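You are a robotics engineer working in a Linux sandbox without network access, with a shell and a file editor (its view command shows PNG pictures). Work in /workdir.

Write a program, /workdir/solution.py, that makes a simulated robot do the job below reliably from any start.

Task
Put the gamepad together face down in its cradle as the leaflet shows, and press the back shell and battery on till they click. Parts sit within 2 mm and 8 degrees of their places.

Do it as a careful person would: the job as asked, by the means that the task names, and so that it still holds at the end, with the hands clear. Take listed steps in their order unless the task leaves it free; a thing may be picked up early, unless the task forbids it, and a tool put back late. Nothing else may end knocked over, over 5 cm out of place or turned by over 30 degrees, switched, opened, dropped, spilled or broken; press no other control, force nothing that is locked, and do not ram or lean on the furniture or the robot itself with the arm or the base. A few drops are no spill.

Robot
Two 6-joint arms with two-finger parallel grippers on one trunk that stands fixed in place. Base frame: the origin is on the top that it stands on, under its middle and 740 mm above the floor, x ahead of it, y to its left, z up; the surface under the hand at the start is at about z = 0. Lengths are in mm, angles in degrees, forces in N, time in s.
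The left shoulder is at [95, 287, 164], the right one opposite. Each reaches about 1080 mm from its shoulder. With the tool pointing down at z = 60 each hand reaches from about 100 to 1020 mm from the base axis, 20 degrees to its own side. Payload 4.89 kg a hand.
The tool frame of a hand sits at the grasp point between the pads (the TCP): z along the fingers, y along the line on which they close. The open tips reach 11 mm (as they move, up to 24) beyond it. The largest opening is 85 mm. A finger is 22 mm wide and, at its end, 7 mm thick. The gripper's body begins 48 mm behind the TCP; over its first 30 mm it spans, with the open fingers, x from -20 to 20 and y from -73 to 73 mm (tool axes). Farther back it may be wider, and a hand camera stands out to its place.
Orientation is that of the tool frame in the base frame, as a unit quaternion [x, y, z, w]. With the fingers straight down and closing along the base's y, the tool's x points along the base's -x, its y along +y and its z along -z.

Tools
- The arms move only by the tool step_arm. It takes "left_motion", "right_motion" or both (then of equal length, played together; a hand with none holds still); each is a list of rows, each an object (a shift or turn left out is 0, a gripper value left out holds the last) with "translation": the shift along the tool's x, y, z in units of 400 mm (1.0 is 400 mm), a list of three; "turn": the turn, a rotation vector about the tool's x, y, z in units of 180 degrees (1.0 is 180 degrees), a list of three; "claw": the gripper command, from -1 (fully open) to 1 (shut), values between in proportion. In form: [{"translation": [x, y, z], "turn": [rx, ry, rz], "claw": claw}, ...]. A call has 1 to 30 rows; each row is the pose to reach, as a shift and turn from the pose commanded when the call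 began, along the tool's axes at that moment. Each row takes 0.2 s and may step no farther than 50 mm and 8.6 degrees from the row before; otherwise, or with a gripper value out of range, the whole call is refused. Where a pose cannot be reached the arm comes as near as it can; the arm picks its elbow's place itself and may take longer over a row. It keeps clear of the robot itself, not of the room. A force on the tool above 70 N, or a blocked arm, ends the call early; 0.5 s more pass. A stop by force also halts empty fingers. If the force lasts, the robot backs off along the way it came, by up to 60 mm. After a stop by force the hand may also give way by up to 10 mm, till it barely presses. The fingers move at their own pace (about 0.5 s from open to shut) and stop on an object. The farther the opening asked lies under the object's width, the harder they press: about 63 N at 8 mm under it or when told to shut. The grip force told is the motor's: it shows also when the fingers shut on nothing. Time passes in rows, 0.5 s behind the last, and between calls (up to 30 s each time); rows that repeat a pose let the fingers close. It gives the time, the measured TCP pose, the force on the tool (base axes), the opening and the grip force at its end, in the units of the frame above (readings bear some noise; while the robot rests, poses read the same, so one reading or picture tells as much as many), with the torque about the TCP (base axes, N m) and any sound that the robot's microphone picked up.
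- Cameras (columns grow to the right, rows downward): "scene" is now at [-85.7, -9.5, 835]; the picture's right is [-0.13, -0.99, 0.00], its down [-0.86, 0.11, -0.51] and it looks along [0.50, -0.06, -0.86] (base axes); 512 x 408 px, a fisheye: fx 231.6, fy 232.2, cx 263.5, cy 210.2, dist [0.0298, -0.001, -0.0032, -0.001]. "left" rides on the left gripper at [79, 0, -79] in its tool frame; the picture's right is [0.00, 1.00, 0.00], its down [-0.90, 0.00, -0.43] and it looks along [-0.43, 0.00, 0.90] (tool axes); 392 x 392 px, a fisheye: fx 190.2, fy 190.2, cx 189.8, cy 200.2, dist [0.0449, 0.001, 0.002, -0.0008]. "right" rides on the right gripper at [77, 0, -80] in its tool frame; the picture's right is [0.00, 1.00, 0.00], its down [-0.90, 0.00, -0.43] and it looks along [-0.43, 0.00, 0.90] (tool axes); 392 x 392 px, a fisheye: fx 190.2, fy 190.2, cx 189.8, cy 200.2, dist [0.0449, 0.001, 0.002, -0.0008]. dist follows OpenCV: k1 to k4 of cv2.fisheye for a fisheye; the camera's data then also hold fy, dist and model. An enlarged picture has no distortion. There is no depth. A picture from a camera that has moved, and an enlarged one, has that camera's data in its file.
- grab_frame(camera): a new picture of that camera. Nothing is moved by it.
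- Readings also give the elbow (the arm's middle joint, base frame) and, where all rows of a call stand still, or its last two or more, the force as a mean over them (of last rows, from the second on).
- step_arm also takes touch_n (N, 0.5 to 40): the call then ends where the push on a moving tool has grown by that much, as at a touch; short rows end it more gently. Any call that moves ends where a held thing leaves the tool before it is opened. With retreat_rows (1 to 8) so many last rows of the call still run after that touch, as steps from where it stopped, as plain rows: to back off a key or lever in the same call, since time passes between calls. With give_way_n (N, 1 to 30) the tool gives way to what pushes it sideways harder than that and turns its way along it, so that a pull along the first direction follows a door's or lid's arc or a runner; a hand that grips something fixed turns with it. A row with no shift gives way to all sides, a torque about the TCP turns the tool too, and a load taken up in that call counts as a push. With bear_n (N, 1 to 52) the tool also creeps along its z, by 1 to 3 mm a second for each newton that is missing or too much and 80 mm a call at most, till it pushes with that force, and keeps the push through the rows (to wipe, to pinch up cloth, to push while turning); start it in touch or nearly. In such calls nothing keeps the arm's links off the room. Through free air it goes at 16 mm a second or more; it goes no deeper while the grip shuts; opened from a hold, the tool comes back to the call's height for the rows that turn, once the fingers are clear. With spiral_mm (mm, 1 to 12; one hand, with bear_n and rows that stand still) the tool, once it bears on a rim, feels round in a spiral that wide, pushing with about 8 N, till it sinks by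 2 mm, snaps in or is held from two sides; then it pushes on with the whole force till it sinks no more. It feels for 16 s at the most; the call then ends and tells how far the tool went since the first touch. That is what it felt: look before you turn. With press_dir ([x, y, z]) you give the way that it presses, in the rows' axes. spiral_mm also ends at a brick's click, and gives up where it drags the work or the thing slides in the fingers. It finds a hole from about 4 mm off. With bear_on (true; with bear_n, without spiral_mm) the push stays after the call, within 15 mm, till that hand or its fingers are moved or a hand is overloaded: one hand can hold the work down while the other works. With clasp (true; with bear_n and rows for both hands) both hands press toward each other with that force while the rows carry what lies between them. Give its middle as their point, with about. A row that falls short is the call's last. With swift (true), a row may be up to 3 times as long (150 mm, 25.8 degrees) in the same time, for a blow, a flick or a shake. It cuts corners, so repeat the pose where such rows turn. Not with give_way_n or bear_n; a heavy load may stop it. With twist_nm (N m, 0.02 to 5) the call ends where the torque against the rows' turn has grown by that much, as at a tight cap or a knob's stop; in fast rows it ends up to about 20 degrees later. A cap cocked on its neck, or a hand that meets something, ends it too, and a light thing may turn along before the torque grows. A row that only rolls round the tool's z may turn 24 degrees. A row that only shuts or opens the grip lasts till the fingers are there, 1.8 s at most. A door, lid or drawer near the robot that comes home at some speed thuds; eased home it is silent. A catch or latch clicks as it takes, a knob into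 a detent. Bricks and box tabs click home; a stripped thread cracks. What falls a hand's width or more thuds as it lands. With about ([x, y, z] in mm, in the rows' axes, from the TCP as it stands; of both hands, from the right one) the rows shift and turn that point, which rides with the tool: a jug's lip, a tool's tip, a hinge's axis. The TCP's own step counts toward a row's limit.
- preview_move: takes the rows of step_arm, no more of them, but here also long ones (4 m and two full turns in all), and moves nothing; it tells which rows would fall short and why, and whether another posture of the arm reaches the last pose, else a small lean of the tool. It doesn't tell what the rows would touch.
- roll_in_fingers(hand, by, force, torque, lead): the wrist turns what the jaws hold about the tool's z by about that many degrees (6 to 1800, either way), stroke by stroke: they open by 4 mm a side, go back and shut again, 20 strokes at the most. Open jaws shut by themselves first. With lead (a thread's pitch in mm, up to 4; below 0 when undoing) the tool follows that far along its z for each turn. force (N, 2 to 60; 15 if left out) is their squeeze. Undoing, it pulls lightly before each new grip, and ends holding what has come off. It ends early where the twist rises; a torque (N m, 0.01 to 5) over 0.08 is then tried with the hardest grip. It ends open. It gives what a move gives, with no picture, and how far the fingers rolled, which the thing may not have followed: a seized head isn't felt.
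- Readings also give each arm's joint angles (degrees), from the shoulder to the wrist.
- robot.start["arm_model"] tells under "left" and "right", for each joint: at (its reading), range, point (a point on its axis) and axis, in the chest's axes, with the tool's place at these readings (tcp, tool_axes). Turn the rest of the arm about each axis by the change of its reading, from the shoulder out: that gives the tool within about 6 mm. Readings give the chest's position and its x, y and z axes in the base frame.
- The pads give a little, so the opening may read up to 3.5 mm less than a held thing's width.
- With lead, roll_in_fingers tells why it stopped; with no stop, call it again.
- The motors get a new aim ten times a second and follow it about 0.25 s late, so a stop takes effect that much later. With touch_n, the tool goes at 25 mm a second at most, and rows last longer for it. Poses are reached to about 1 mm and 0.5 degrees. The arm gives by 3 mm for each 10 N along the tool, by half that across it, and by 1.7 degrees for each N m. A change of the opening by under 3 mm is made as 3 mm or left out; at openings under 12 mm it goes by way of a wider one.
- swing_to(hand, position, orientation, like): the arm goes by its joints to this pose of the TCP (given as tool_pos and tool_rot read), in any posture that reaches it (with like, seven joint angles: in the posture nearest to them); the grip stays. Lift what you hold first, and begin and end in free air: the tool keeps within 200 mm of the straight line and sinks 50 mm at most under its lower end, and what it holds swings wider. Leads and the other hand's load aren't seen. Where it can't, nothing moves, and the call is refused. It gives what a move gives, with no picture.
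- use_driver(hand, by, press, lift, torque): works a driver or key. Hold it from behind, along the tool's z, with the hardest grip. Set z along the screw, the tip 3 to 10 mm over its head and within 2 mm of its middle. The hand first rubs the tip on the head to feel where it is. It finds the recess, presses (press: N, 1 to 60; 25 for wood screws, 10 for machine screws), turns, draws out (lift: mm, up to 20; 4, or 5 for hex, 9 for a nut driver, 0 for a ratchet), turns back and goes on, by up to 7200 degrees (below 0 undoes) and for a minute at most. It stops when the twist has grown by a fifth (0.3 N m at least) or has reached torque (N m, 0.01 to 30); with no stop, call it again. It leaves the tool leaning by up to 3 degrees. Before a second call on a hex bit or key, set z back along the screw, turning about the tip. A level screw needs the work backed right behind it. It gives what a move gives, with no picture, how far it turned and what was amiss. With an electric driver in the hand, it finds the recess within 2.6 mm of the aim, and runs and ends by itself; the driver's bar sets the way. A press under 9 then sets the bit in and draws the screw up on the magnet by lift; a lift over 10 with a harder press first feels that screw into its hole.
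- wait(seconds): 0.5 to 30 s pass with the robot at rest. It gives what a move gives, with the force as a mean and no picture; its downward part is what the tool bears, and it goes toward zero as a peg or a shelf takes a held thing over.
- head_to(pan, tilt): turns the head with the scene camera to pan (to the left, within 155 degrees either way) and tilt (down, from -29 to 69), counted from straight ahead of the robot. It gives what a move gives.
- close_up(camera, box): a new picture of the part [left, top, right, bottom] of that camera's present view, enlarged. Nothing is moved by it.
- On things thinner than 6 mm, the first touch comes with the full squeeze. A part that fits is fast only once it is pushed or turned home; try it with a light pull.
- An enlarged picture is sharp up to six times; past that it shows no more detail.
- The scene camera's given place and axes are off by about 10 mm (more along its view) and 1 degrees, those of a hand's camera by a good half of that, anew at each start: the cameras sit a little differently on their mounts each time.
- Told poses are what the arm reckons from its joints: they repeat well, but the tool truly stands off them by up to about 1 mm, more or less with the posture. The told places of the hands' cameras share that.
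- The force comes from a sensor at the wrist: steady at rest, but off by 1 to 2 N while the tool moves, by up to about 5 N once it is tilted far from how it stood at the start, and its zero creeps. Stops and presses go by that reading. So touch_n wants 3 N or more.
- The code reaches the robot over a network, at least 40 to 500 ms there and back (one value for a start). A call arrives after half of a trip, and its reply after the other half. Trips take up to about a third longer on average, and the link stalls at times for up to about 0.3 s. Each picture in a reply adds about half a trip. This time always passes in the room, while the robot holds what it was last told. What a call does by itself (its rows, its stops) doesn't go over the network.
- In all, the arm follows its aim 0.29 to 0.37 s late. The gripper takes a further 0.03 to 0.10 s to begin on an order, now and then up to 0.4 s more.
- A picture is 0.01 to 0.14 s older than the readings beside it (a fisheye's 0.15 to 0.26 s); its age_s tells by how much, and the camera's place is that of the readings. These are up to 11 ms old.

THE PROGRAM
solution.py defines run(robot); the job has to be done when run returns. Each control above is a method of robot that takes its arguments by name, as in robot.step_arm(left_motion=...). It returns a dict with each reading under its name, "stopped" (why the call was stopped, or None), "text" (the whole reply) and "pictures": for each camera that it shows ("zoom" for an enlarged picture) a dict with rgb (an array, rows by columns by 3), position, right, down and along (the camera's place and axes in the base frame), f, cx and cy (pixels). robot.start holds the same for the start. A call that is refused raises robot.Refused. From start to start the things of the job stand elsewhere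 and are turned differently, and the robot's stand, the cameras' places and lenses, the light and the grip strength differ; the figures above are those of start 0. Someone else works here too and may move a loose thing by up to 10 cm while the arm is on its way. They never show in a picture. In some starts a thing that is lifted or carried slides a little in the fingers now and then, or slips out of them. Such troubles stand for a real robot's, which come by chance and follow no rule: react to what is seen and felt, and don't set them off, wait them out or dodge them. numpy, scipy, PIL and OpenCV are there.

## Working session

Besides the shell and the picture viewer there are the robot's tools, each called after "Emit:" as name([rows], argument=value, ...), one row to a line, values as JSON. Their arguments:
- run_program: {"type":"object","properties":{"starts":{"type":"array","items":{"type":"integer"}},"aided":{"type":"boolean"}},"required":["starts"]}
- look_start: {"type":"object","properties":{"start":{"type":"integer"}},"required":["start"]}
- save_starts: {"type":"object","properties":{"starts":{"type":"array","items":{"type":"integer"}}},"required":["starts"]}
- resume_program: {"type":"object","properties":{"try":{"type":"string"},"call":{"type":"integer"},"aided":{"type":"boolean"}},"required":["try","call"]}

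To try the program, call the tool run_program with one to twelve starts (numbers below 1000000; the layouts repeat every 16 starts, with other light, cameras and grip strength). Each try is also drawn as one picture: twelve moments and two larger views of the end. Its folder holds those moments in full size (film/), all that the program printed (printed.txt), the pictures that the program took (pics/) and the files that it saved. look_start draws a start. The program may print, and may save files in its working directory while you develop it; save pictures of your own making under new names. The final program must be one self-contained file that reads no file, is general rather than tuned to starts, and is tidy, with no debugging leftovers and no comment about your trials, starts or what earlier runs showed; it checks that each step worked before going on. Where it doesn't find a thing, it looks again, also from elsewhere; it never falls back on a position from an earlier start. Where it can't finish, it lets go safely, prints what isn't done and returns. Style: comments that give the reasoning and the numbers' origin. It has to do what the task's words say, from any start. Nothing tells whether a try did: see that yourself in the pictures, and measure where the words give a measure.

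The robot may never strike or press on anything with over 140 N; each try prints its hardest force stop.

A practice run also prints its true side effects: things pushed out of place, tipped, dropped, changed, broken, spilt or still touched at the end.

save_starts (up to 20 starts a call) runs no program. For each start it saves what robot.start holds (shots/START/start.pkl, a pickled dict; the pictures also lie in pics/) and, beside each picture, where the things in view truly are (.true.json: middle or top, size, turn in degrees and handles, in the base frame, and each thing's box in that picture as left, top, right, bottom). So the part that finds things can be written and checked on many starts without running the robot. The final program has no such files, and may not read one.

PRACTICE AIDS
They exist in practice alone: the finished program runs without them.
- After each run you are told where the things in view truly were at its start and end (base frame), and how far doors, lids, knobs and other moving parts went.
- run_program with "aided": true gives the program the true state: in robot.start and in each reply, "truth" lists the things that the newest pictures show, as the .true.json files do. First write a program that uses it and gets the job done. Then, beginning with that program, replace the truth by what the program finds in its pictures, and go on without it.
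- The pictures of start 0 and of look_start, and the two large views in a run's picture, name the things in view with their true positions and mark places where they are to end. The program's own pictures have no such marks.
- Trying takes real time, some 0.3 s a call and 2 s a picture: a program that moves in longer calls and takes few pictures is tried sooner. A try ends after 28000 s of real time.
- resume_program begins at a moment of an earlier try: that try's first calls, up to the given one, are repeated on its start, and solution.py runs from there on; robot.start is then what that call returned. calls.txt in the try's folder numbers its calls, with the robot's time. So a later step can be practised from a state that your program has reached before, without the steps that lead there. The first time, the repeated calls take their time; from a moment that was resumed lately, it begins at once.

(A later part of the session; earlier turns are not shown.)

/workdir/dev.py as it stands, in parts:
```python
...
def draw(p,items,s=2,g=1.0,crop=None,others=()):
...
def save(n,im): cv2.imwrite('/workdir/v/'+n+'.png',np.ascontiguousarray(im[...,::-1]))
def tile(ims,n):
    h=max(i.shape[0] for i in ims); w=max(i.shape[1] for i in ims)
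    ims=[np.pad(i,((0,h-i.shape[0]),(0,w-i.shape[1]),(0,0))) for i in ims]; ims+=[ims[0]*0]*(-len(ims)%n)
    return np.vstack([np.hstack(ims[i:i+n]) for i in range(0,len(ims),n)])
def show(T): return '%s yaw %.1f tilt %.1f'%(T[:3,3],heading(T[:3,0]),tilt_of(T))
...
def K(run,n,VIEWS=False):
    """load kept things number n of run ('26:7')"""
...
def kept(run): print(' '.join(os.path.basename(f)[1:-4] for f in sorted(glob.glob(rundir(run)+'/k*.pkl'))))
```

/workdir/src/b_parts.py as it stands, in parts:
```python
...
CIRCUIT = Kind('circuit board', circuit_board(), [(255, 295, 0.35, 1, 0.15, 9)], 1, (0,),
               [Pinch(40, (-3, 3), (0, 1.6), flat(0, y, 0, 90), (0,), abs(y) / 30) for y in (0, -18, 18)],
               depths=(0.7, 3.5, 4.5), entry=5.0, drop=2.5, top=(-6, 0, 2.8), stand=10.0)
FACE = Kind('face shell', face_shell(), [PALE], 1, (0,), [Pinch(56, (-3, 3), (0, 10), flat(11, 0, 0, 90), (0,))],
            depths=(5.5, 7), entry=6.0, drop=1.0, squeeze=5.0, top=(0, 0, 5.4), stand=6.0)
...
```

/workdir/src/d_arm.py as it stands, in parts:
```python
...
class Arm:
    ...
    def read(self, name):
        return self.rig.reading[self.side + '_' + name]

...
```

```bash
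cd /workdir && sed -n 250,480p src/g_work.py; cat src/z_run.py; cat dev.py
```

```text
        arm, bench, solid = self.arm, self.bench, kind.solid
        corners = apply(bench.shell @ seat, solid.corners)
        pictures = [arm.zoom(apply(bench.shell, FACE.solid.corners), 12), arm.zoom(corners, 12)]
        keep('seat', self, pictures, kind, seat)
        if kind not in (FACE, BACK):
            self.see_gamepad(pictures, [(solid, bench.shell @ seat)])
        return self.off_seat(pictures[1:], kind, seat)

    def off_seat(self, pictures, kind, seat):
        bench, solid = self.bench, kind.solid
        place = bench.shell @ seat
        others = [(other, T) for other, T in bench.gamepad() if other is not solid] + [(CRADLE, bench.cradle)]
        # In its seat a part is held sideways, so what the picture shows as a shift is mostly height.
        ways = doubt((0.3, 0.3, 2.0), 2.0)
        fit = refit(pictures, solid, place, ways, others)
        tilts = [rot(bearing(azimuth, 90), 150 / solid.radius) for azimuth in range(0, 360, 60)]
        guesses = [nudged(shifted(place, 5 * Z), apply(place, solid.middle), np.r_[0, 0, 0, rotvec(R)]) for R in [np.eye(3)] + tilts]
        rough = search_pose(pictures, solid, guesses, grid_of(1, 1, range(-3, 6)), 1.0, others)
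        raised = max((refit(pictures, solid, guess.T, 2 * ways, others) for guess in rough[:2]), key=lambda fit: fit.support)
        if raised.support > fit.support + 0.05:
            fit = raised
        off = inv(place) @ fit.T
        note('CHECK', kind.name, off[:3, 3].round(2), rotvec(off[:3, :3]).round(1), 'support %.2f share %.2f' % (fit.support, fit.share), 'raised %.2f' % raised.support)
        return off if fit.support > 0.25 else None

    def press(self, point, force, leeway):
        """Presses on the point with the shut finger tips, harder and harder up to that force, till something snaps in."""
        arm, snaps = self.arm, self.rig.snaps
        self.set_tips_on(point, leeway)
        for push in np.linspace(0, force, int(np.ceil(force / 13)) + 1)[1:]:
            if self.rig.snaps == snaps:
                stopped = arm.play([arm.aim] * 4, bear_n=float(push))
                note('press', push, arm.pose[:3, 3] - point - tip_depth(0) * Z, arm.force, stopped)
        arm.lift_off()

    def set_tips_on(self, point, leeway):
        """Touches the point with the shut fingers, turned so that they keep off what stands beside it."""
        present = yaw_and_lean(self.arm.pose[:3, :3])[0]
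        terrain = Terrain(point, self.bench.things()).widened(1.0)
        yaws = sorted(range(-180, 180, 15), key=lambda yaw: abs(wrap(yaw - present)) / 100 - min(
            terrain.gaps(pose(point + tip_depth(0) * Z, tool_rotation(yaw))[None], hand_skin(0, 0))[0], 0) * 5)
        self.arm.touch_down(point, yaws, leeway)

    @staticmethod
    def sits(kind, off):
        """Whether a part that is so far off its seat is in it. The job allows 2 mm and 8 degrees; looking errs a little."""
        shift = apply(off, kind.solid.middle) - kind.solid.middle
        # The cross key's turn does not show, but it only gets down to its seat when turned right.
        turn = tilt_of(off) if kind is CROSS else turn_between(kind.nearest(off, np.eye(4)), np.eye(4))
        return np.linalg.norm(shift[:2]) < 1.4 and -2.5 < shift[2] < 1.3 + kind.proud and turn < min(6.0, 150 / kind.solid.radius)

    def settle(self, kind, seat):
        """Sees to it that the part just let go sits in its seat. Tells whether it does."""
        for attempt in range(3):
            off = self.see_in_seat(kind, seat)
            if off is None:
                return False
            if self.sits(kind, off):
                return True
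            if attempt < 2:
                rise = max(apply(off, kind.top)[2] - kind.top[2], 0)
                self.press(apply(self.bench.shell @ seat, kind.top) + Z * rise / 2, 6.0, rise / 2 + 3)
        return False

    def strays(self, steps):
        """Those of these parts that lie open to view, and from neither of two sides are seen to sit in their seats."""
        arm, bench = self.arm, self.bench
        terrain = Terrain(bench.shell[:3, 3], bench.gamepad())
        tops = [apply(bench.shell @ seat, kind.top) for kind, seat in steps]
        doubted = [step for step, top in zip(steps, tops) if step[0] is not FACE and terrain.at(top) < top[2] + 1]
        middle, looks = apply(bench.shell, FACE.solid.middle), 0
        for side in (180, 0, 270, 90):
            if doubted and looks < 2 and arm.look_from(middle, middle + 215 * bearing(side, 22)):
                halves = [arm.zoom(apply(bench.shell, FACE.solid.corners[FACE.solid.corners[:, 1] * sign > -20]), 5) for sign in (1, -1)]
                keep('strays', self, halves, doubted)
                self.see_gamepad(halves)
                offs = [self.off_seat([halves[int(seat[1, 3] < 0)]], kind, seat) for kind, seat in doubted]
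                doubted = [step for step, off in zip(doubted, offs) if off is None or not self.sits(step[0], off)]
                looks += 1
                note('STRAYS', [kind.name for kind, _ in doubted])
        return doubted if looks else []

    def click_home(self, kind, seat):
        """Presses the part on: catches take with up to 45 N, and 52 N is the most that the arm can bear on."""
        self.press(apply(self.bench.shell @ seat, kind.top) + Z * kind.proud / 2, 52.0, kind.proud / 2 + 3)

    # Parts that lie on their side, and mishaps

    def open_ground(self, kind, near, attitudes):
        """Goals on free places of the kit board, for the part in one of these attitudes, at best the first."""
        bench = self.bench
        for spot in bench.free_spots(near):
            poses, costs = [], []
            for R, yaw, S in itertools.product(attitudes, range(0, 360, 30), kind.symmetries[:1] + kind.symmetries[kind.spins:]):
                poses.append(lying_at(kind.solid, rot(Z, yaw) @ R, spot, spot[2]) @ S)
                costs.append(0.15 * abs(tilt_of(R) - tilt_of(attitudes[0])))
            yield Goal(poses, self.ground(kind, spot), 3.5 + kind.berth, costs)

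    def rearrange(self, kind, sighting):
        """Brings a part that cannot go straight in one step nearer to that.

        It is set down in the open: upright if one grip allows it, else on its side, else as it lies.
        Where the fingers have no room at all, it is dragged out.
        """
        stages = [rolled(0, 10), [sighting.T[:3, :3]]]
        if tilt_of(sighting.T) > 105:
            stages.insert(1, rolled(80, 90, 70, 100, 110))
        for attitudes in stages:
            for goal in self.open_ground(kind, sighting.T[:3, 3], attitudes):
                choice = self.choose(kind, sighting, goal)
                if choice:
                    transfer, route, put = choice
                    self.take(kind, sighting, transfer, route)
                    self.set_down(put)
                    return
        self.drag(kind, sighting)

    def drag(self, kind, sighting):
        """Bears lightly on the part with the shut fingers, whose rubber holds it better than the table does, and moves it."""
        arm, middle = self.arm, apply(sighting.T, kind.solid.middle)
        move = roomier(kind, sighting, Terrain(middle, self.bench.things()))
        if move is None or middle[2] > self.bench.shell[2, 3]:
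            raise Failed('there is no way to grip the %s' % kind.name)
        top = np.r_[middle[:2], apply(sighting.T, kind.solid.corners)[:, 2].max()]
        # A part that is no higher than the board is touched on its outer side.
        self.set_tips_on(top + unit(move[:3]) * 4 * (top[2] < self.bench.cradle[2, 3] + 1.5), 5)
        note('drag', move)
        arm.play([arm.aim] * 2 + dragged(arm.aim, middle, move), bear_n=4)
        arm.lift_off()
        self.last_seen = middle + move[:3]

    def set_down(self, put):
        """Lowers the held part onto the kit board, till it touches or the hand nearly does, and lets go."""
        arm, kind = self.arm, self.held.kind
        self.carry(shifted(put, 25 * Z))
        lowest = min(apply(arm.aim @ self.held.T, kind.solid.corners)[:, 2].min() + 3,
                     apply(arm.aim, hand_skin(self.held.width, self.held.width))[:, 2].min() - 0.5 - kind.berth)
        self.lower(shifted(arm.aim, Z * (self.bench.cradle[2, 3] - lowest)), 9.0, 0.0)
        arm.move(shifted(arm.aim, 0.7 * Z))
        self.let_go(PICK_GAPE, -25 * arm.pose[:3, 2] + 15 * Z)

    def free_hand(self):
        """After a mishap: lifts the hand clear, and sets down whatever it still holds."""
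        arm, held = self.arm, self.held
        if held:
            self.last_seen = apply(arm.pose @ held.T, held.kind.solid.middle)
            if not self.holding():
                arm.play([arm.aim] * 2, max(held.width, arm.opening) + RELEASE_GAPE)
                self.held = None
                self.last_seen[2] = Terrain(self.last_seen, self.bench.things()).at(self.last_seen) + held.kind.solid.middle[2]
        arm.play(straight(arm.aim, shifted(arm.aim, Z * max(0, CARRY_Z - arm.aim[2, 3])), 10))
        if self.held:
            for goal in self.open_ground(held.kind, self.last_seen, rolled(0)):
                for _, put in goal.options(Grasp(inv(held.T), held.width)):
                    if arm.can_stand(put) and arm.plan(shifted(put, 25 * Z), [put], height=CARRY_Z):
                        return self.set_down(put)
            raise Failed('there is no place to set the %s down' % held.kind.name)

    def bring(self, kind, seat):
        """Finds a part of this kind and does what it needs next.

        Tells whether it is then seen to be in. For a part that clips on, only its snap tells that.
        """
        bench = self.bench
        sighting = bench.find(kind, self.last_seen)
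        self.last_seen = apply(sighting.T, kind.solid.middle)
        place = bench.shell @ seat
        if not self.sits(kind, inv(place) @ sighting.T):
            if kind is CROSS and self.left_at is not None and distance(self.left_at, sighting.T) < 4 and tilt_of(sighting.T) < 10:
                sighting.T = pose(sighting.T[:3, 3], levelled(self.left_at)[:3, :3])
            goal = Goal([place @ S for S in kind.symmetries], self.ground(kind, place[:3, 3]), kind.drop)
            choice = tilt_of(sighting.T) < 40 and self.choose(kind, sighting, goal)
            if not choice:
                self.rearrange(kind, sighting)
                return False
            transfer, route, put = choice
            self.take(kind, sighting, transfer, route)
            if kind is CROSS:
                self.see_arms()
                if not goal.options(Grasp(inv(self.held.T), self.held.width)):
                    raise Failed('as the cross key is turned, the fingers would meet the pins round its seat')
            self.put_in(seat, put)
            if not self.settle(kind, seat):
                return False
        if kind.proud:
            self.click_home(kind, seat)
        return not kind.proud

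    def fit(self, kind, seat, last_seen=None):
        """Brings a part of this kind into its seat (in the face shell's frame), trying again after mishaps."""
        self.last_seen, self.left_at, self.shunned = last_seen, None, []
        note('=====', kind.name, 't', self.rig.reading['t'])
        snaps, done = self.rig.snaps, False
        # A part that lies badly takes up to five rounds; the others are for mishaps.
        for attempt in range(9):
            try:
                done = self.bring(kind, seat)
            except Lost:
                raise
            except Failed as trouble:
                print('%s: %s' % (kind.name, trouble))
                note('TROUBLE', trouble)
                self.free_hand()
            if done or kind.proud and self.rig.snaps > snaps:
                self.bench.fitted.append((kind.solid, seat))
                return
        raise Failed('the %s could not be put in' % kind.name)

    def refit_strays(self, steps):
        """Before these parts are covered, sees to it that none has been knocked out of its seat."""
        bench = self.bench
        for kind, seat in self.strays(steps):
            print('%s: it is no longer seen in its seat' % kind.name)
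            bench.fitted = [(solid, T) for solid, T in bench.fitted if T is not seat]
            self.fit(kind, seat, apply(bench.shell @ seat, kind.solid.middle))

    def let_go_safely(self):
        """Sets down what the hand holds: on a free place, else right where it is."""
        try:
            self.free_hand()
        except Failed:
            if self.held:
                arm = self.arm
                arm.play(straight(arm.aim, shifted(arm.aim, -Z * (arm.aim[2, 3] - 15)), 4), touch_n=TOUCH_N)
                self.let_go(PICK_GAPE, 50 * Z)


# ---------------------------------------------------------------------------
# The job
# ---------------------------------------------------------------------------

# The leaflet's steps in their order, each part with its seat in the face shell's frame: the seats are
# the shell's holes, rings, slots and pins. The outer button goes first, as it has the least room.
STEPS = [(FACE, flat(0, 0, 0)),
         (BUTTONS['green'], flat(6, 60.5, -2.6)), (BUTTONS['white'], flat(18, 0, -2.6)),
         (BUTTONS['orange'], flat(18.5, 48, -2.6)), (BUTTONS['blue'], flat(6, 35.5, -2.6)),
         (BUTTONS['pink'], flat(-6.5, 48, -2.6)),
         (STRIP, flat(-3, 0, -2.5)), (CROSS, flat(6, -48, -2.6)),
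         (MOTOR, flat(-26.3, 52.8, 2.5)), (MOTOR, flat(-26.3, -52.8, 2.5)),
         (KEY, flat(37, 39.75, 2.5)), (KEY, flat(37, -39.75, 2.5)),
         (PAD, flat(6, 48, 10.4)), (PAD, flat(6, -48, 10.4)),
         (CIRCUIT, flat(8, 0, 15)), (BACK, flat(0, 0, 10.2)), (BATTERY, flat(12, 0, 24.2))]


def run(robot):
    np.set_printoptions(suppress=True, precision=2); note('start')
    rig, fitter, done = Rig(robot), None, 0
    try:
        # The right arm does all the work, so the left one goes out of its way.
        rig.left.park()
        fitter = Fitter(rig)
        for kind, seat in STEPS:
            if kind in (PAD, CIRCUIT, BACK) and kind is not STEPS[done - 1][0]:
                fitter.refit_strays(STEPS[:done])
            fitter.fit(kind, seat)
            done += 1
        print('The gamepad is put together; the back shell and the battery have clicked.')
    except Failed as trouble:
        print('Stopped: %s. Not done: %s.' % (trouble, ', '.join(kind.name for kind, _ in STEPS[done:])))
    try:
        if fitter:
            fitter.let_go_safely()
        rig.right.travel(pose((300, -200, 250), tool_rotation(0)), 85)
    except Failed as trouble:
        print('The hand could not withdraw: %s.' % trouble)
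    note('END', rig.reading['t'])
import pickle,glob,time
import numpy as np
np.set_printoptions(precision=2,suppress=True,linewidth=170)
for f in sorted(glob.glob('/workdir/src/[a-y]*_*.py')): exec(compile(open(f).read(),f,'exec'))
def P(d):
    p=Picture(d,pose(d['position'],np.stack([d['right'],d['down'],d['along']],1)))
    if 'tool' in d: p.tool=pose(*d['tool']); p.opening=d.get('w',85)
    return p
def draw(p,items,s=2,g=1.0,crop=None,others=()):
    im=cv2.resize((255*(p.rgb/255.)**(1/g)).astype(np.uint8),None,fx=s,fy=s,interpolation=cv2.INTER_CUBIC)
    for solid,T in items:
        e=Edges(p,solid,T,others)
        if not len(e): continue
        for q,o in zip(p.project(apply(T,e.points)),e.outline):
            cv2.circle(im,tuple(np.round(((q+.5)*s-.5)*8).astype(int)),8,(255,0,0) if o else (0,128,255),-1,cv2.LINE_AA,3)
    if crop: c=int(crop*s); im=im[c:-c,c:-c]
    return im[::-1,::-1]
def save(n,im): cv2.imwrite('/workdir/v/'+n+'.png',np.ascontiguousarray(im[...,::-1]))
def tile(ims,n):
    h=max(i.shape[0] for i in ims); w=max(i.shape[1] for i in ims)
    ims=[np.pad(i,((0,h-i.shape[0]),(0,w-i.shape[1]),(0,0))) for i in ims]; ims+=[ims[0]*0]*(-len(ims)%n)
    return np.vstack([np.hstack(ims[i:i+n]) for i in range(0,len(ims),n)])
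def show(T): return '%s yaw %.1f tilt %.1f'%(T[:3,3],heading(T[:3,0]),tilt_of(T))
def dims(pics,solid,Ts,reaches=(1.5,1,.6,.4),groups=None,minn=12):
    """per edge group: shift (dx,dy,dz) and growth"""
    import copy
    if not isinstance(Ts,list): Ts=[Ts]*len(pics)
    for g in np.unique(solid.group):
        if g%3==2 or (groups and g not in groups): continue
        V=[(Edges(p,solid,T,keep=solid.group==g),T) for p,T in zip(pics,Ts)]; V=[(v,T) for v,T in V if len(v)>2]
        if sum(len(v) for v,_ in V)<minn: continue
        x=np.zeros(4)
        def setp(x):
            for v,T in V: v.points=solid.points[v.index]+x[:3]+x[3]*solid.face_a[v.index]
        def mis(x): setp(x); return np.concatenate([v.misses(T) for v,T in V])
        for r in reaches:
            setp(x)
            for v,T in V: v.match(T,r)
            h=mis(x); J=np.array([mis(x+.01*e)-h for e in np.eye(4)]).T/.01; w=np.concatenate([v.weights for v,_ in V])
            x=x+robust_step(h,J,w,r,0.05)
        h=mis(x); q=solid.points[solid.group==g]
        sup=(w*np.exp(-(h/.2)**2)).mean()
        if sup>.15 and abs(x).max()>.17: print(' %s c%.0f,%.0f z%.1f s%.0fx%.0f -> %.1f %.1f %.1f g%.2f s%.1f'%('T' if g%3==0 else 'B',*((q.max(0)+q.min(0))/2)[:2],q[0,2],*np.ptp(q,axis=0)[:2],*x,sup))
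def U(d):
    p=Picture(dict(rgb=cv2.imdecode(d['rgb'],1),f=d['f'][0],fy=d['f'][1],cx=d['centre'][0],cy=d['centre'][1],dist=d['dist'],model='fisheye' if d['dist'] is not None else ''),d['camera'])
    p.tool,p.opening,p.told=d['tool'],d['opening'],d['told']; return p
def Zp(run): return pickle.load(open(glob.glob('/workdir/runs/%03d_*/z.pkl'%run)[0],'rb'))
def Zs(run): return {int(f.split('start')[1].split('/')[0]):pickle.load(open(f,'rb')) for f in glob.glob('/workdir/runs/%03d_*/z.pkl'%run)}
def white_of(v):
    px=np.vstack([U(d).rgb.reshape(-1,3) for d in v['survey'][:3]]).astype(float)
    px=px[(px.max(1)<250)&(px.min(1)>.6*px.max(1))]; b=px.sum(1); return np.median(px[b>np.percentile(b,60)],0)
def UW(ds,w):
    o=[U(d) for d in ds]
    for p in o: p.white=w
    return o
def kind_of(n):
    for k in [*BUTTONS.values()]:
        if n.split()[0]==k.name.split()[0]: return k
    for w,k in (('strip',STRIP),('cross',CROSS),('motor',MOTOR),('shoulder',KEY),('contact',PAD),('circuit',CIRCUIT),('face',FACE),('back',BACK),('battery',BATTERY)):
        if w in n: return k
import hashlib,os
_IDX={}; VIEWS=False
def rundir(r):
    r=str(r); a=r.split(':'); return glob.glob('/workdir/runs/%03d_*%s'%(int(a[0]),'start'+a[1] if len(a)>1 else ''))[0]
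def pic_index(d):
    if d not in _IDX:
        f=d+'/index.pkl'
        if not os.path.exists(f): pickle.dump({hashlib.md5(np.ascontiguousarray(cv2.imread(p)[...,::-1]).tobytes()).hexdigest():p for p in glob.glob(d+'/pics/*.png')},open(f,'wb'))
        _IDX[d]=pickle.load(open(f,'rb'))
    return _IDX[d]
def K(run,n,VIEWS=False):
    """load kept things number n of run ('26:7')"""
    d=rundir(run); f=glob.glob(d+'/k%03d_*.pkl'%n)[0]; overs=[]
    class L(pickle.Unpickler):
        def persistent_load(self,p):
            if p[0]=='name': return eval(p[1],globals())
            if p[0]=='over':
                o=Overhead.__new__(Overhead); overs.append((o,p)); return o
            _,h,cam,f,c,dist,tool,opening,white=p
            q=Picture(dict(rgb=cv2.imread(pic_index(d)[h])[...,::-1],f=f[0],fy=f[1],cx=c[0],cy=c[1],dist=dist,model='fisheye' if dist is not None else ''),cam)
            q.tool,q.opening,q.white=tool,opening,white; q.file=pic_index(d)[h][-13:]; return q
    t=L(open(f,'rb')).load()
    b=next((x for x in t if isinstance(x,Bench)),None) or next((x.bench for x in t if isinstance(x,Fitter)),None)
    for o,p in overs if VIEWS else []: o.__init__(p[1],p[2]+p[3]/2,p[3]//2,b.board)
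    return t
def kept(run): print(' '.join(os.path.basename(f)[1:-4] for f in sorted(glob.glob(rundir(run)+'/k*.pkl'))))
```

```bash
cd /workdir && for s in 7 8 9 1; do echo "== $s"; grep -n "=====" runs/032_start$s/log.txt | tail -3; awk '/===== circuit/{p=1} p' runs/032_start$s/log.txt | cut -c1-200 | head -24; done
```

```text
== 7
209:[ 980] ===== contact pad t 825.6
231:[1053] ===== contact pad t 891.9
277:[1280] ===== circuit board t 1065.6
[1280] ===== circuit board t 1065.6
[1291] examine circuit board [ 300. -210.   20.] -> [300.06, -210.18, 18.93] y-0.2 t0.6 support 0.53 inside 0.84 score 0.87
[1291]   share 0.78 sunk 0.00
[1293] chose cost 3.4 w 40 lean 1/4 yaw 90/90 refused 0 [-18.    0.   17.7]
[1297] again [-0.17  0.49 -0.39] turn 0.6 tilt 0.0 support 0.66 share 0.84 in 0.61
[1300] down [ 0.3  -0.06 -0.12] 0.15 [-1.1 -0.5 -1. ] None
[1303] closed 40.0 20.0 [-1.4 -0.8 -0.6]
[1306] STOP stopped in row 7 (right hand): the held thing left the tool; the commanded pose is now the measured one [299.7, -227.9, 78.5] y-90.2 t179.8
[1306] TROUBLE stopped in row 7 (right hand): the held thing left the tool; the commanded pose is now the measured one
[1315] examine circuit board [ 300. -210.   11.] -> [299.65, -210.55, 18.53] y-0.2 t0.1 support 0.57 inside 0.85 score 0.90
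[1315]   share 0.81 sunk 0.00
[1318] chose cost 3.2 w 40 lean 0/4 yaw 90/90 refused 0 [-18.    0.   17.7]
[1320] again [0.18 0.89 0.16] turn 0.0 tilt 0.0 support 0.66 share 0.85 in 0.62
[1323] down [-0.07 -0.14  0.34] 0.25 [-1.  -1.1 -0.1] None
[1326] closed 40.0 19.9 [-0.7 -1.2 -0.2]
[1334] held [0.21 0.06 0.11] [-0.1  0.1  0. ] support 0.59 share 0.75
[1335] gamepad [-0.86 -0.47 -1.84] [0.2  0.38 0.06] support 0.39 share 0.46
[1340] begin [ 0.3  -0.15  0.79] [-0.06  0.2  -0.28] [-1.1 -1.1  2.4]
[1346] lower to 0.9: [ 0.4  -0.05  8.39] [ 0.5  0.7 -2.1] stopped in row 3 (right hand): the force on the tool changed
[1420] STOP stopped in row 2 (right hand): it sank and bears again, or is held from two sides; the commanded pose is now the measured one [261.8, -27.5, 56.8] y-90.4 t179.8
[1420] spiral [-2.6   1.05  3.59] [ 0.3 -0.5 -0.1] stopped in row 2 (right hand): it sank and bears again, or is held from two sides; the commanded pose is now the measured one
[1432] held [-0.16  0.18 -0.15] [ 0.2 -0.5  0.1] support 0.58 share 0.75
[1433] gamepad [ 0.51  0.93 -0.18] [ 0.16  0.36 -0.11] support 0.27 share 0.31
[1439] begin [-2.06  0.47  1.04] [0.28 0.36 0.07] [-10.    0.3   4.1]
== 8
197:[ 866] ===== contact pad t 745.9
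210:[ 923] ===== contact pad t 785.8
233:[ 976] ===== circuit board t 824.1
[ 976] ===== circuit board t 824.1
[ 993] examine circuit board [ 301. -137.   20.] -> [300.6, -159.77, 20.28] y-179.9 t0.9 support 0.40 inside 0.84 score 0.74
[ 994]   share 0.58 sunk 0.00
[1000] chose cost 3.3 w 40 lean 1/2 yaw -90/90 refused 0 [-18.    0.   17.7]
[1009] again [-0.28 -0.36 -0.53] turn 0.5 tilt 0.5 support 0.46 share 0.59 in 0.85
[1012] down [ 0.26 -0.    0.52] 0.17 [1.  0.2 1.2] None
[1014] closed 40.0 16.0 [0.3 0.5 0.1]
[1025] held [ 0.12 -0.12  0.29] [ 0.4  0.2 -0.3] support 0.30 share 0.42
[1026] gamepad [ 0.06 -0.35  1.28] [-0.14 -0.3   0.08] support 0.52 share 0.64
[1028] begin [-0.25  0.44 -0.03] [-0.02  0.18  0.28] [ 0.2  0.7 -0.2]
[1032] lower to 1.2: [-0.25  0.24  3.77] [-0.4 -0.3  0.4] stopped in row 8 (right hand): the force on the tool changed
[1038] begin [-0.25  0.24  0.  ] [-0.02  0.18  0.28] [0.2 0.4 0.4]
[1047] lower to 1.2: [-0.05 -0.06  3.67] [-1.   0.9  4.8] None
[1123] spiral [-1.25 -0.36  3.67] [-0.8  0.2  6.1] None
[1128] held [0.17 0.01 0.06] [ 0.1 -0.1  0. ] support 0.28 share 0.40
[1128] gamepad [-1.06 -0.44 -0.18] [-0.22 -0.29  0.13] support 0.44 share 0.57
[1130] begin [-0.08  0.39 -0.15] [ 0.32 -0.12  0.21] [ 0.5  0.  -0.5]
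[1134] lower to 1.2: [-0.18  0.29  3.95] [-0.2  0.8  0.5] stopped in row 7 (right hand): the force on the tool changed
[1140] begin [-0.18  0.29  0.  ] [ 0.32 -0.12  0.21] [ 0.5  0.9 -0.4]
[1149] lower to 1.2: [-0.08  0.39  3.95] [-0.9 -0.9  5.6] None
[1223] spiral [-0.08 -0.81  4.05] [ 1.3 -0.1  1.9] None
[1227] held [-0.17  0.14  0.07] [-0.  -0.2  0.1] support 0.29 share 0.40
[1228] gamepad [-0.3  -1.6   1.98] [-0.25 -0.21  0.04] support 0.21 share 0.31
[1230] begin [-0.06  0.51 -0.73] [-0.03 -0.27 -0.13] [ 0.2  0.3 -0.9]
== 9
174:[ 776] ===== contact pad t 695.0
187:[ 829] ===== contact pad t 736.1
210:[ 893] ===== circuit board t 781.6
[ 893] ===== circuit board t 781.6
[ 906] examine circuit board [ 299. -211.   20.] -> [299.86, -209.94, 19.43] y-0.1 t0.5 support 0.60 inside 0.85 score 0.94
[ 906]   share 0.80 sunk 0.00
[ 909] chose cost 3.1 w 40 lean 1/0 yaw 90/90 refused 0 [-18.    0.   17.7]
[ 913] again [ 0.13  0.47 -0.09] turn 0.4 tilt 0.1 support 0.69 share 0.84 in 0.51
[ 916] down [ 0.02  0.54 -0.51] 0.39 [ 0.6 -0.1 -0.1] None
[ 921] closed 40.0 17.6 [-0.4  0.1  2.2]
[ 931] held [-0.02 -0.02  0.04] [-0.3 -0.   0.2] support 0.58 share 0.74
[ 931] gamepad [-0.23 -0.44 -0.8 ] [ 0.09 -0.12  0.04] support 0.37 share 0.45
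[ 934] begin [ 0.38 -0.03  0.58] [ 0.22  0.03 -0.15] [0.  0.2 0. ]
[ 938] lower to -1.0: [ 0.18 -0.03  6.68] [0.  0.  0.1] stopped in row 4 (right hand): the force on the tool changed
[1001] STOP stopped in row 2 (right hand): it sank and bears again, or is held from two sides; the commanded pose is now the measured one [261.0, -26.4, 58.2] y-89.1 t179.0
[1001] spiral [-2.52  2.27  1.68] [0.7 0.  0.2] stopped in row 2 (right hand): it sank and bears again, or is held from two sides; the commanded pose is now the measured one
[1011] gamepad [-0.61  1.59 -0.8 ] [ 0.36 -0.11  0.24] support 0.38 share 0.47
[1011] CHECK circuit board [-0.32 -0.32  2.  ] [-2.1 -0.4  0. ] support 0.26 share 0.36 raised 0.29
[1030] press 6.0 [ 0.03 -0.59  0.24] [-0.5 -1.   5.8] None
[1038] gamepad [ 0.41  0.87 -0.9 ] [ 0.4  -0.06  0.44] support 0.21 share 0.27
[1038] CHECK circuit board [-0.67 -2.08  1.71] [-2.   1.2 -0.2] support 0.26 share 0.34 raised 0.27
[1053] press 6.0 [ 0.38 -0.1   1.07] [-0.1 -1.   5.9] None
[1060] gamepad [ 0.29  1.01 -1.94] [ 0.48  0.06 -0.  ] support 0.16 share 0.23
[1061] CHECK circuit board [ 1.78  0.49 -3.52] [-0.9 -4.3 -0.4] support 0.07 share 0.10 raised 0.06
[1079] examine circuit board [261.  -8.  40.] -> [261.47, -8.97, 37.62] y0.6 t1.9 support 0.54 inside 0.81 score 0.86
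[1079]   share 0.73 sunk 0.00
[1087] chose cost 3.5 w 40 lean 2/0 yaw 91/90 refused 0 [-0.  -0.  18.7]
== 1
199:[1301] ===== contact pad t 803.0
212:[1353] ===== contact pad t 850.1
243:[1440] ===== circuit board t 923.8
[1440] ===== circuit board t 923.8
[1458] examine circuit board [ 301. -271.   20.] -> [299.49, -310.03, 20.13] y-0.1 t0.4 support 0.52 inside 0.84 score 0.85
[1458]   share 0.75 sunk 0.00
[1465] chose cost 3.5 w 40 lean 0/6 yaw 90/90 refused 0 [-18.    0.   17.7]
[1470] again [ 0.65  0.49 -0.49] turn 0.6 tilt 0.3 support 0.65 share 0.80 in 0.59
[1473] down [-0.15  0.41 -0.23] 0.13 [-0.3 -0.5  1.5] None
[1477] closed 40.0 17.6 [-0.7 -0.7  1.7]
[1487] held [0.33 0.24 0.15] [-0.1 -0.3  0.1] support 0.57 share 0.73
[1488] gamepad [ 0.42 -0.1  -0.51] [ 0.27  0.17 -0.41] support 0.46 share 0.59
[1491] begin [-0.12 -0.27  0.45] [0.18 0.14 0.17] [-0.3 -0.3  1.4]
[1495] lower to -1.0: [ 0.08 -0.17  6.55] [ 0.2 -0.2  0.4] stopped in row 5 (right hand): the force on the tool changed
[1548] STOP stopped in row 2 (right hand): it sank and bears again, or is held from two sides; the commanded pose is now the measured one [260.8, -126.4, 58.6] y-89.8 t179.4
[1548] spiral [-3.92  1.23  1.65] [ 0.3 -0.1  1.5] stopped in row 2 (right hand): it sank and bears again, or is held from two sides; the commanded pose is now the measured one
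[1556] gamepad [-0.83  0.48  0.33] [ 0.19  0.12 -0.14] support 0.38 share 0.48
[1556] CHECK circuit board [-1.73 -0.91  3.62] [ 0.5 -0.8  0.7] support 0.39 share 0.48 raised 0.39
[1578] press 6.0 [-0.01 -0.37 -1.81] [-0.9 -0.8  4.7] None
[1587] gamepad [1.19 0.22 1.24] [0.22 0.02 0.19] support 0.23 share 0.31
[1587] CHECK circuit board [1.94 0.1  7.19] [-0.2 -0.5  0.2] support 0.35 share 0.45 raised 0.35
[1607] press 6.0 [ 0.05 -0.11 -3.06] [-1.1 -0.6  4.8] None
[1614] gamepad [ 0.41 -1.06 -0.48] [0.2  0.02 0.83] support 0.13 share 0.17
[1615] CHECK circuit board [-0.19  0.38 -2.3 ] [7.  0.3 0.4] support 0.07 share 0.11 raised 0.04
[1633] examine circuit board [ 261. -109.   40.] -> [261.23, -108.75, 37.2] y180.0 t3.2 support 0.43 inside 0.77 score 0.74
[1633]   share 0.57 sunk 0.37
[1640] chose cost 6.7 w 40 lean 3/50 yaw 90/-91 refused 0 [ 0.  -0.  17.7]
```

```bash
cd /workdir && for s in 0 7 8 9 10 13; do echo "== $s"; awk '/===== circuit/{p=1} /===== back/{p=0} p' runs/027_start$s/log.txt | cut -c1-200 | head -14; done; kept() { python3 -c "exec(open('dev.py').read()); kept('$1')"; }; kept 32:9; kept 32:1
```

```text
== 0
== 7
== 8
== 9
[1469] ===== circuit board t 950.8
[1486] examine circuit board [ 301. -189.   20.] -> [299.79, -209.75, 20.1] y-0.0 t0.7 support 0.54 inside 0.85 score 0.88
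[1486]   share 0.77 sunk 0.00
[1492] chose cost 3.1 w 40 lean 1/0 yaw -90/-90 refused 0 [18.  -0.  17.7]
[1498] again [ 0.33 -0.68 -0.95] turn 0.6 tilt 0.1 support 0.69 share 0.88 in 0.78
[1501] down [-0.14  0.43 -0.21] 0.36 [0.1 0.1 0. ] None
[1504] closed 40.0 16.9 [ 0.4  0.3 -0.2]
[1512] held [ 0.02 -0.01 -0.09] [-0.  -0.3 -0.2] support 0.62 share 0.81
[1512] gamepad [ 0.41 -0.09  0.32] [0.03 0.07 0.02] support 0.64 share 0.75
[1515] begin [ 0.03 -0.14  0.13] [0.11 0.09 0.11] [ 0.7 -0.3 -0.1]
[1518] lower to 0.5: [-0.17  0.06  0.83] [-0.1  0.3  0.1] None
[1522] gamepad [0.37 0.3  0.01] [0.15 0.04 0.05] support 0.60 share 0.72
[1523] CHECK circuit board [-0.38  0.21  0.14] [-0.3 -0.8  0.1] support 0.63 share 0.80 raised 0.64
== 10
[1186] ===== circuit board t 857.9
[1196] examine circuit board [ 300. -211.   20.] -> [300.27, -210.35, 19.77] y-0.0 t0.2 support 0.59 inside 0.84 score 0.92
[1196]   share 0.78 sunk 0.00
[1198] chose cost 3.1 w 40 lean 0/1 yaw 90/91 refused 0 [18.  -0.  17.7]
[1201] again [-0.53  0.46 -0.28] turn 0.3 tilt 0.1 support 0.67 share 0.84 in 0.61
[1203] down [ 0.03 -0.07  0.12] 0.25 [0.6 0.1 0.5] None
[1206] closed 40.0 17.1 [0.7 0.  0.4]
[1213] held [-0.64  0.19 -0.06] [ 0.   0.  -0.2] support 0.56 share 0.72
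[1213] gamepad [-0.1   0.62 -0.26] [ 0.01 -0.06  0.56] support 0.64 share 0.76
[1215] begin [-0.27 -0.    0.39] [-0.05  0.07  0.09] [ 0.5 -0.2  0.4]
[1224] lower to 0.5: [-0.37 -0.2   0.69] [ 0.5 -0.1 -0.1] None
[1229] gamepad [ 0.11 -0.27 -0.03] [-0.08 -0.08  0.46] support 0.60 share 0.72
[1230] CHECK circuit board [-0.41 -0.17 -0.13] [-0.  -0.9 -0. ] support 0.59 share 0.75 raised 0.59
== 13
[1202] ===== circuit board t 885.4
[1219] examine circuit board [ 301. -188.   20.] -> [300.24, -210.14, 20.12] y-0.1 t0.9 support 0.57 inside 0.84 score 0.90
[1219]   share 0.74 sunk 0.00
[1225] chose cost 3.1 w 40 lean 1/0 yaw 90/90 refused 0 [18.  -0.  17.7]
[1228] again [ 0.1   0.5  -0.31] turn 0.8 tilt 0.4 support 0.67 share 0.84 in 0.60
[1231] down [ 0.47  0.09 -0.03] 0.34 [-0.2 -0.1  0.5] None
[1234] closed 40.0 16.3 [-0.1 -0.3  0.4]
[1242] held [-0.15 -0.32  0.07] [0.1 0.1 0.1] support 0.56 share 0.73
[1242] gamepad [0.73 0.18 0.61] [-0.16 -0.02 -0.04] support 0.61 share 0.73
[1244] begin [-0.31  0.13 -0.07] [-0.12 -0.26 -0.08] [-0.1 -0.1 -0.2]
[1254] lower to -1.0: [-0.21  0.03 -0.37] [-0.1 -0.1  1.7] None
[1266] gamepad [-0.09  0.26  0.15] [-0.47 -0.04 -0.09] support 0.56 share 0.68
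[1266] CHECK circuit board [-0.3  -0.04  0.48] [ 0.3  0.3 -0. ] support 0.56 share 0.73 raised 0.56
001_survey 002_examine 003_choose 004_again 005_both 006_seat 007_examine 008_choose 009_again 010_both 011_seat 012_examine 013_choose 014_again 015_both 016_seat 017_examine 018_choose 019_again 020_both 021_seat 022_examine 023_choose 024_again 025_both 026_seat 027_examine 028_choose 029_again 030_both 031_seat 032_examine 033_choose 034_again 035_both 036_seat 037_examine 038_choose 039_again 040_arms 041_both 042_seat 043_examine 044_choose 045_again 046_both 047_seat 048_examine 049_choose 050_again 051_both 052_seat 053_examine 054_choose 055_again 056_both 057_seat 058_examine 059_choose 060_again 061_both 062_seat 063_strays 064_examine 065_choose 066_again 067_both 068_seat 069_examine 070_choose 071_again 072_both 073_seat 074_strays 075_examine 076_choose 077_again 078_both 079_seat 080_seat 081_seat 082_examine 083_choose 084_again 085_both 086_examine 087_choose 088_again 089_both 090_examine 091_choose 092_again 093_both
001_survey 002_examine 003_choose 004_again 005_both 006_seat 007_examine 008_choose 009_again 010_both 011_seat 012_examine 013_choose 014_again 015_both 016_seat 017_examine 018_choose 019_again 020_both 021_seat 022_examine 023_choose 024_again 025_both 026_seat 027_examine 028_choose 029_again 030_both 031_seat 032_examine 033_choose 034_again 035_examine 036_choose 037_again 038_both 039_seat 040_examine 041_choose 042_again 043_arms 044_both 045_seat 046_examine 047_choose 048_again 049_both 050_seat 051_examine 052_choose 053_again 054_both 055_seat 056_examine 057_choose 058_again 059_both 060_seat 061_survey 062_examine 063_choose 064_choose 065_choose 066_choose 067_choose 068_choose 069_choose 070_choose 071_choose 072_examine 073_choose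 074_again 075_both 076_seat 077_strays 078_examine 079_choose 080_again 081_both 082_seat 083_examine 084_choose 085_again 086_examine 087_choose 088_again 089_both 090_seat 091_strays 092_examine 093_choose 094_again 095_both 096_seat 097_seat 098_seat 099_examine 100_choose 101_again 102_both 103_examine 104_choose 105_again 106_both
```

```bash
cd /workdir && for s in 9 1; do echo "== $s"; awk '/===== contact/{p=1} /===== circuit/{p=0} p' runs/032_start$s/log.txt | cut -c1-200 ; done
```

```text
== 9
[ 776] ===== contact pad t 695.0
[ 789] examine contact pad [ 228. -210.   19.] -> [228.1, -209.65, 19.09] y89.9 t0.1 support 0.64 inside 0.88 score 0.99
[ 789]   share 0.82 sunk 0.00
[ 793] chose cost 5.8 w 42 lean 0/0 yaw -0/0 refused 0 [-3.  -0.  19.3]
[ 796] again [ 0.01 -0.11  0.1 ] turn 0.1 tilt 0.1 support 0.71 share 0.88 in 0.87
[ 799] down [-0.23  0.06 -0.41] 0.20 [0.4 0.  0.4] None
[ 803] closed 39.2 4.0 [0.  0.1 0.2]
[ 816] held [-0.13 -0.01  0.05] [-0.3  0.2 -0.1] support 0.45 share 0.61
[ 817] gamepad [-0.11 -0.28  0.11] [-0.02 -0.2   0.21] support 0.52 share 0.67
[ 819] begin [ 0.36 -0.47  0.04] [ 0.25  0.17 -0.15] [0.4 0.  0.1]
[ 822] lower to 6.1: [ 0.26 -0.27  6.11] [ 0.  -0.2  0. ] None
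[ 829] gamepad [ 0.12  0.43 -0.13] [ 0.01 -0.23  0.2 ] support 0.53 share 0.67
[ 829] CHECK contact pad [ 0.04 -0.27  0.32] [ 0.   0.4 -0.1] support 0.63 share 0.84 raised 0.62
[ 829] ===== contact pad t 736.1
[ 840] examine contact pad [ 228. -146.   19.] -> [227.76, -144.63, 18.96] y-0.1 t0.2 support 0.50 inside 0.86 score 0.84
[ 840]   share 0.78 sunk 0.00
[ 844] chose cost 5.9 w 42 lean 0/0 yaw 90/-180 refused 0 [ 3.   0.  19.3]
[ 848] again [ 0.06 -0.37  0.09] turn 0.2 tilt 0.1 support 0.71 share 0.87 in 0.85
[ 851] down [-0.58  0.22  0.04] 0.10 [0.1 0.1 0.1] None
[ 856] closed 38.0 7.9 [0.1 0.  0.7]
[ 873] held [-0.71 -0.03 -0.  ] [-0.   0.3  0.1] support 0.39 share 0.50
[ 873] gamepad [-0.63 -0.17  0.18] [ 0.06 -0.1   0.21] support 0.44 share 0.60
[ 876] begin [ 0.05 -0.24  0.32] [ 0.15 -0.13 -0.1 ] [ 0.5  0.  -0.1]
[ 879] lower to 6.5: [-0.25 -0.04  6.76] [-0.1  0.   0.2] None
[ 887] gamepad [ 0.09 -0.19  0.02] [ 0.05 -0.04  0.13] support 0.50 share 0.65
[ 887] CHECK contact pad [ 0.03 -0.16  0.09] [-0.1  0.1 -0. ] support 0.63 share 0.84 raised 0.62
[ 891] gamepad [ 0.48 -0.15 -0.86] [ 0.05 -0.1   0.19] support 0.52 share 0.70
[ 892] CHECK white button [ 0.07  0.16 -0.74] [-0.7  0.1 -0.1] support 0.60 share 0.93 raised 0.45
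[ 892] CHECK menu strip [-0.04  0.24  0.64] [-0.9  0.5 -0.4] support 0.67 share 0.83 raised 0.65
[ 892] CHECK motor [ 0.33 -0.1  -0.58] [ 0.8  0.4 -0.1] support 0.57 share 0.74 raised 0.56
[ 892] CHECK motor [0.49 0.17 0.76] [-0.3 -0.4  0.5] support 0.62 share 0.77 raised 0.59
[ 892] CHECK shoulder key [-0.11  0.25 -0.67] [-0.1  0.6 -0. ] support 0.62 share 0.78 raised 0.58
[ 892] CHECK shoulder key [ 0.18  0.38 -0.39] [-0.7  1.  -0.5] support 0.61 share 0.78 raised 0.63
[ 893] CHECK contact pad [ 0.38 -0.5  -0.53] [-0.4 -0.1 -0.2] support 0.61 share 0.77 raised 0.62
[ 893] CHECK contact pad [ 0.12  0.05 -0.32] [ 0.3  0.2 -0.1] support 0.59 share 0.77 raised 0.57
[ 893] STRAYS []
== 1
[1301] ===== contact pad t 803.0
[1317] examine contact pad [ 227. -310.   19.] -> [227.98, -309.57, 19.16] y-0.2 t0.1 support 0.61 inside 0.93 score 0.89
[1318]   share 0.80 sunk 0.00
[1321] chose cost 7.3 w 42 lean 16/16 yaw 10/-170 refused 13 [ 0.2 -0.  19.3]
[1323] again [ 0.15 -0.54 -0.2 ] turn 0.1 tilt 0.1 support 0.75 share 0.87 in 0.90
[1326] down [0.06 0.15 0.13] 0.26 [0.3 0.3 1.4] None
[1329] closed 39.6 6.4 [0.2 0.5 2.1]
[1342] held [-0.65 -0.13  0.02] [-0.   0.3 -0.6] support 0.43 share 0.55
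[1342] gamepad [-0.28  0.01 -0.28] [ 0.23 -0.05 -0.16] support 0.38 share 0.53
[1345] begin [-0.22  0.28  0.36] [-0.04 -0.23  0.14] [-0.8 -0.4  0.8]
[1347] lower to 5.6: [-0.02  0.18  5.62] [0.2 0.  0.1] None
[1352] gamepad [0.16 0.02 0.21] [ 0.25 -0.03 -0.18] support 0.38 share 0.53
[1353] CHECK contact pad [0.15 0.26 0.23] [ 0.  -0.1  0. ] support 0.68 share 0.90 raised 0.68
[1353] ===== contact pad t 850.1
[1363] examine contact pad [ 227. -245.   19.] -> [227.87, -244.55, 18.91] y89.9 t0.4 support 0.57 inside 0.94 score 0.86
[1363]   share 0.77 sunk 0.00
[1367] chose cost 6.0 w 42 lean 0/1 yaw 90/-0 refused 0 [-3.  -0.  19.3]
[1369] again [ 0.2  -0.22  0.55] turn 0.3 tilt 0.1 support 0.71 share 0.87 in 0.91
[1372] down [ 0.1  -0.22 -0.15] 0.13 [-0.2 -0.2  1.4] None
[1377] closed 39.2 4.6 [-0.5 -0.2  2.4]
[1384] STOP stopped in row 6 (right hand): the held thing left the tool; the commanded pose is now the measured one [239.6, -220.8, 100.1] y-118.7 t179.7
[1384] TROUBLE stopped in row 6 (right hand): the held thing left the tool; the commanded pose is now the measured one
[1400] examine contact pad [ 241. -218.   12.] -> [232.92, -234.38, 19.27] y-11.1 t0.2 support 0.62 inside 0.92 score 0.92
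[1400]   share 0.80 sunk 0.00
[1405] chose cost 6.0 w 42 lean 0/1 yaw -101/-0 refused 0 [-3.  -0.  19.3]
[1408] again [ 0.31 -0.6   0.13] turn 0.3 tilt 0.2 support 0.73 share 0.88 in 0.90
[1410] down [ 0.09 -0.13 -0.29] 0.28 [-0.3 -0.6  1.1] None
[1414] closed 39.2 4.4 [-0.5 -0.6  1.5]
[1424] held [-0.07  0.06  0.06] [-0.2  0.2  0. ] support 0.46 share 0.63
[1425] gamepad [ 0.51 -0.36 -0.01] [ 0.24 -0.07 -0.21] support 0.47 share 0.63
[1427] begin [-0.63  0.25 -0.06] [ 0.2   0.19 -0.01] [-0.5 -0.2  1.2]
[1429] lower to 6.0: [-0.33  0.05  5.65] [-0.2  0.3  0.1] None
[1435] gamepad [-0.47  0.25 -0.04] [ 0.18 -0.15 -0.19] support 0.49 share 0.63
[1435] CHECK contact pad [-0.17  0.2   0.02] [-0.   0.3  0. ] support 0.61 share 0.82 raised 0.62
[1437] gamepad [0.02 0.15 0.01] [ 0.14  0.08 -0.17] support 0.47 share 0.65
[1438] CHECK white button [ 0.03 -0.19 -0.69] [ 0.2 -1.5 -0. ] support 0.45 share 0.88 raised 0.44
[1438] CHECK menu strip [-0.27  0.13 -0.24] [-0.7  0.5 -0.8] support 0.70 share 0.84 raised 0.74
[1438] CHECK motor [ 0.12 -0.4   0.65] [-3.  -0.7  0.1] support 0.57 share 0.72 raised 0.57
[1438] CHECK motor [-0.12 -0.2  -0.75] [ 0.3 -0.4 -0.5] support 0.56 share 0.72 raised 0.54
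[1439] CHECK shoulder key [-0.34  0.93 -0.63] [0.8 0.3 0.6] support 0.59 share 0.74 raised 0.62
[1439] CHECK shoulder key [-0.32 -0.79 -0.17] [-1.4  0.6 -0.8] support 0.59 share 0.75 raised 0.56
[1439] CHECK contact pad [-0.18  0.4   0.43] [0.5 1.  0.3] support 0.59 share 0.78 raised 0.59
[1440] CHECK contact pad [-0.18 -0.11 -0.21] [-0.9  0.7 -0.3] support 0.56 share 0.76 raised 0.57
[1440] STRAYS []
```

```bash
cd /workdir && cat > t30.py <<'E'
exec(open('dev.py').read())
ims=[]
for run,n in (('32:9',78),('32:1',95)):
    f,pics,seat,tool=K(run,n)
    b=f.bench
    print(show(b.shell),show(b.cradle),show(tool))
    ims.append(draw(pics[0],[(FACE.solid,b.shell)],s=1.6))
    ims.append(draw(pics[1],[(CIRCUIT.solid,tool@f.held.T)],s=1.6))
save('a',tile(ims,2))
E
python3 t30.py
```

```text
[255.65  -9.68  21.57] yaw 0.2 tilt 0.1 [254.78  -9.83   9.5 ] yaw -0.1 tilt 0.0 [263.3 -27.5  92.5] yaw -89.9 tilt 179.7
[ 255.72 -110.05   22.41] yaw -0.2 tilt 0.2 [ 254.71 -109.45    9.5 ] yaw -0.1 tilt 0.0 [ 264.1 -127.9   92.7] yaw -90.0 tilt 179.7
```

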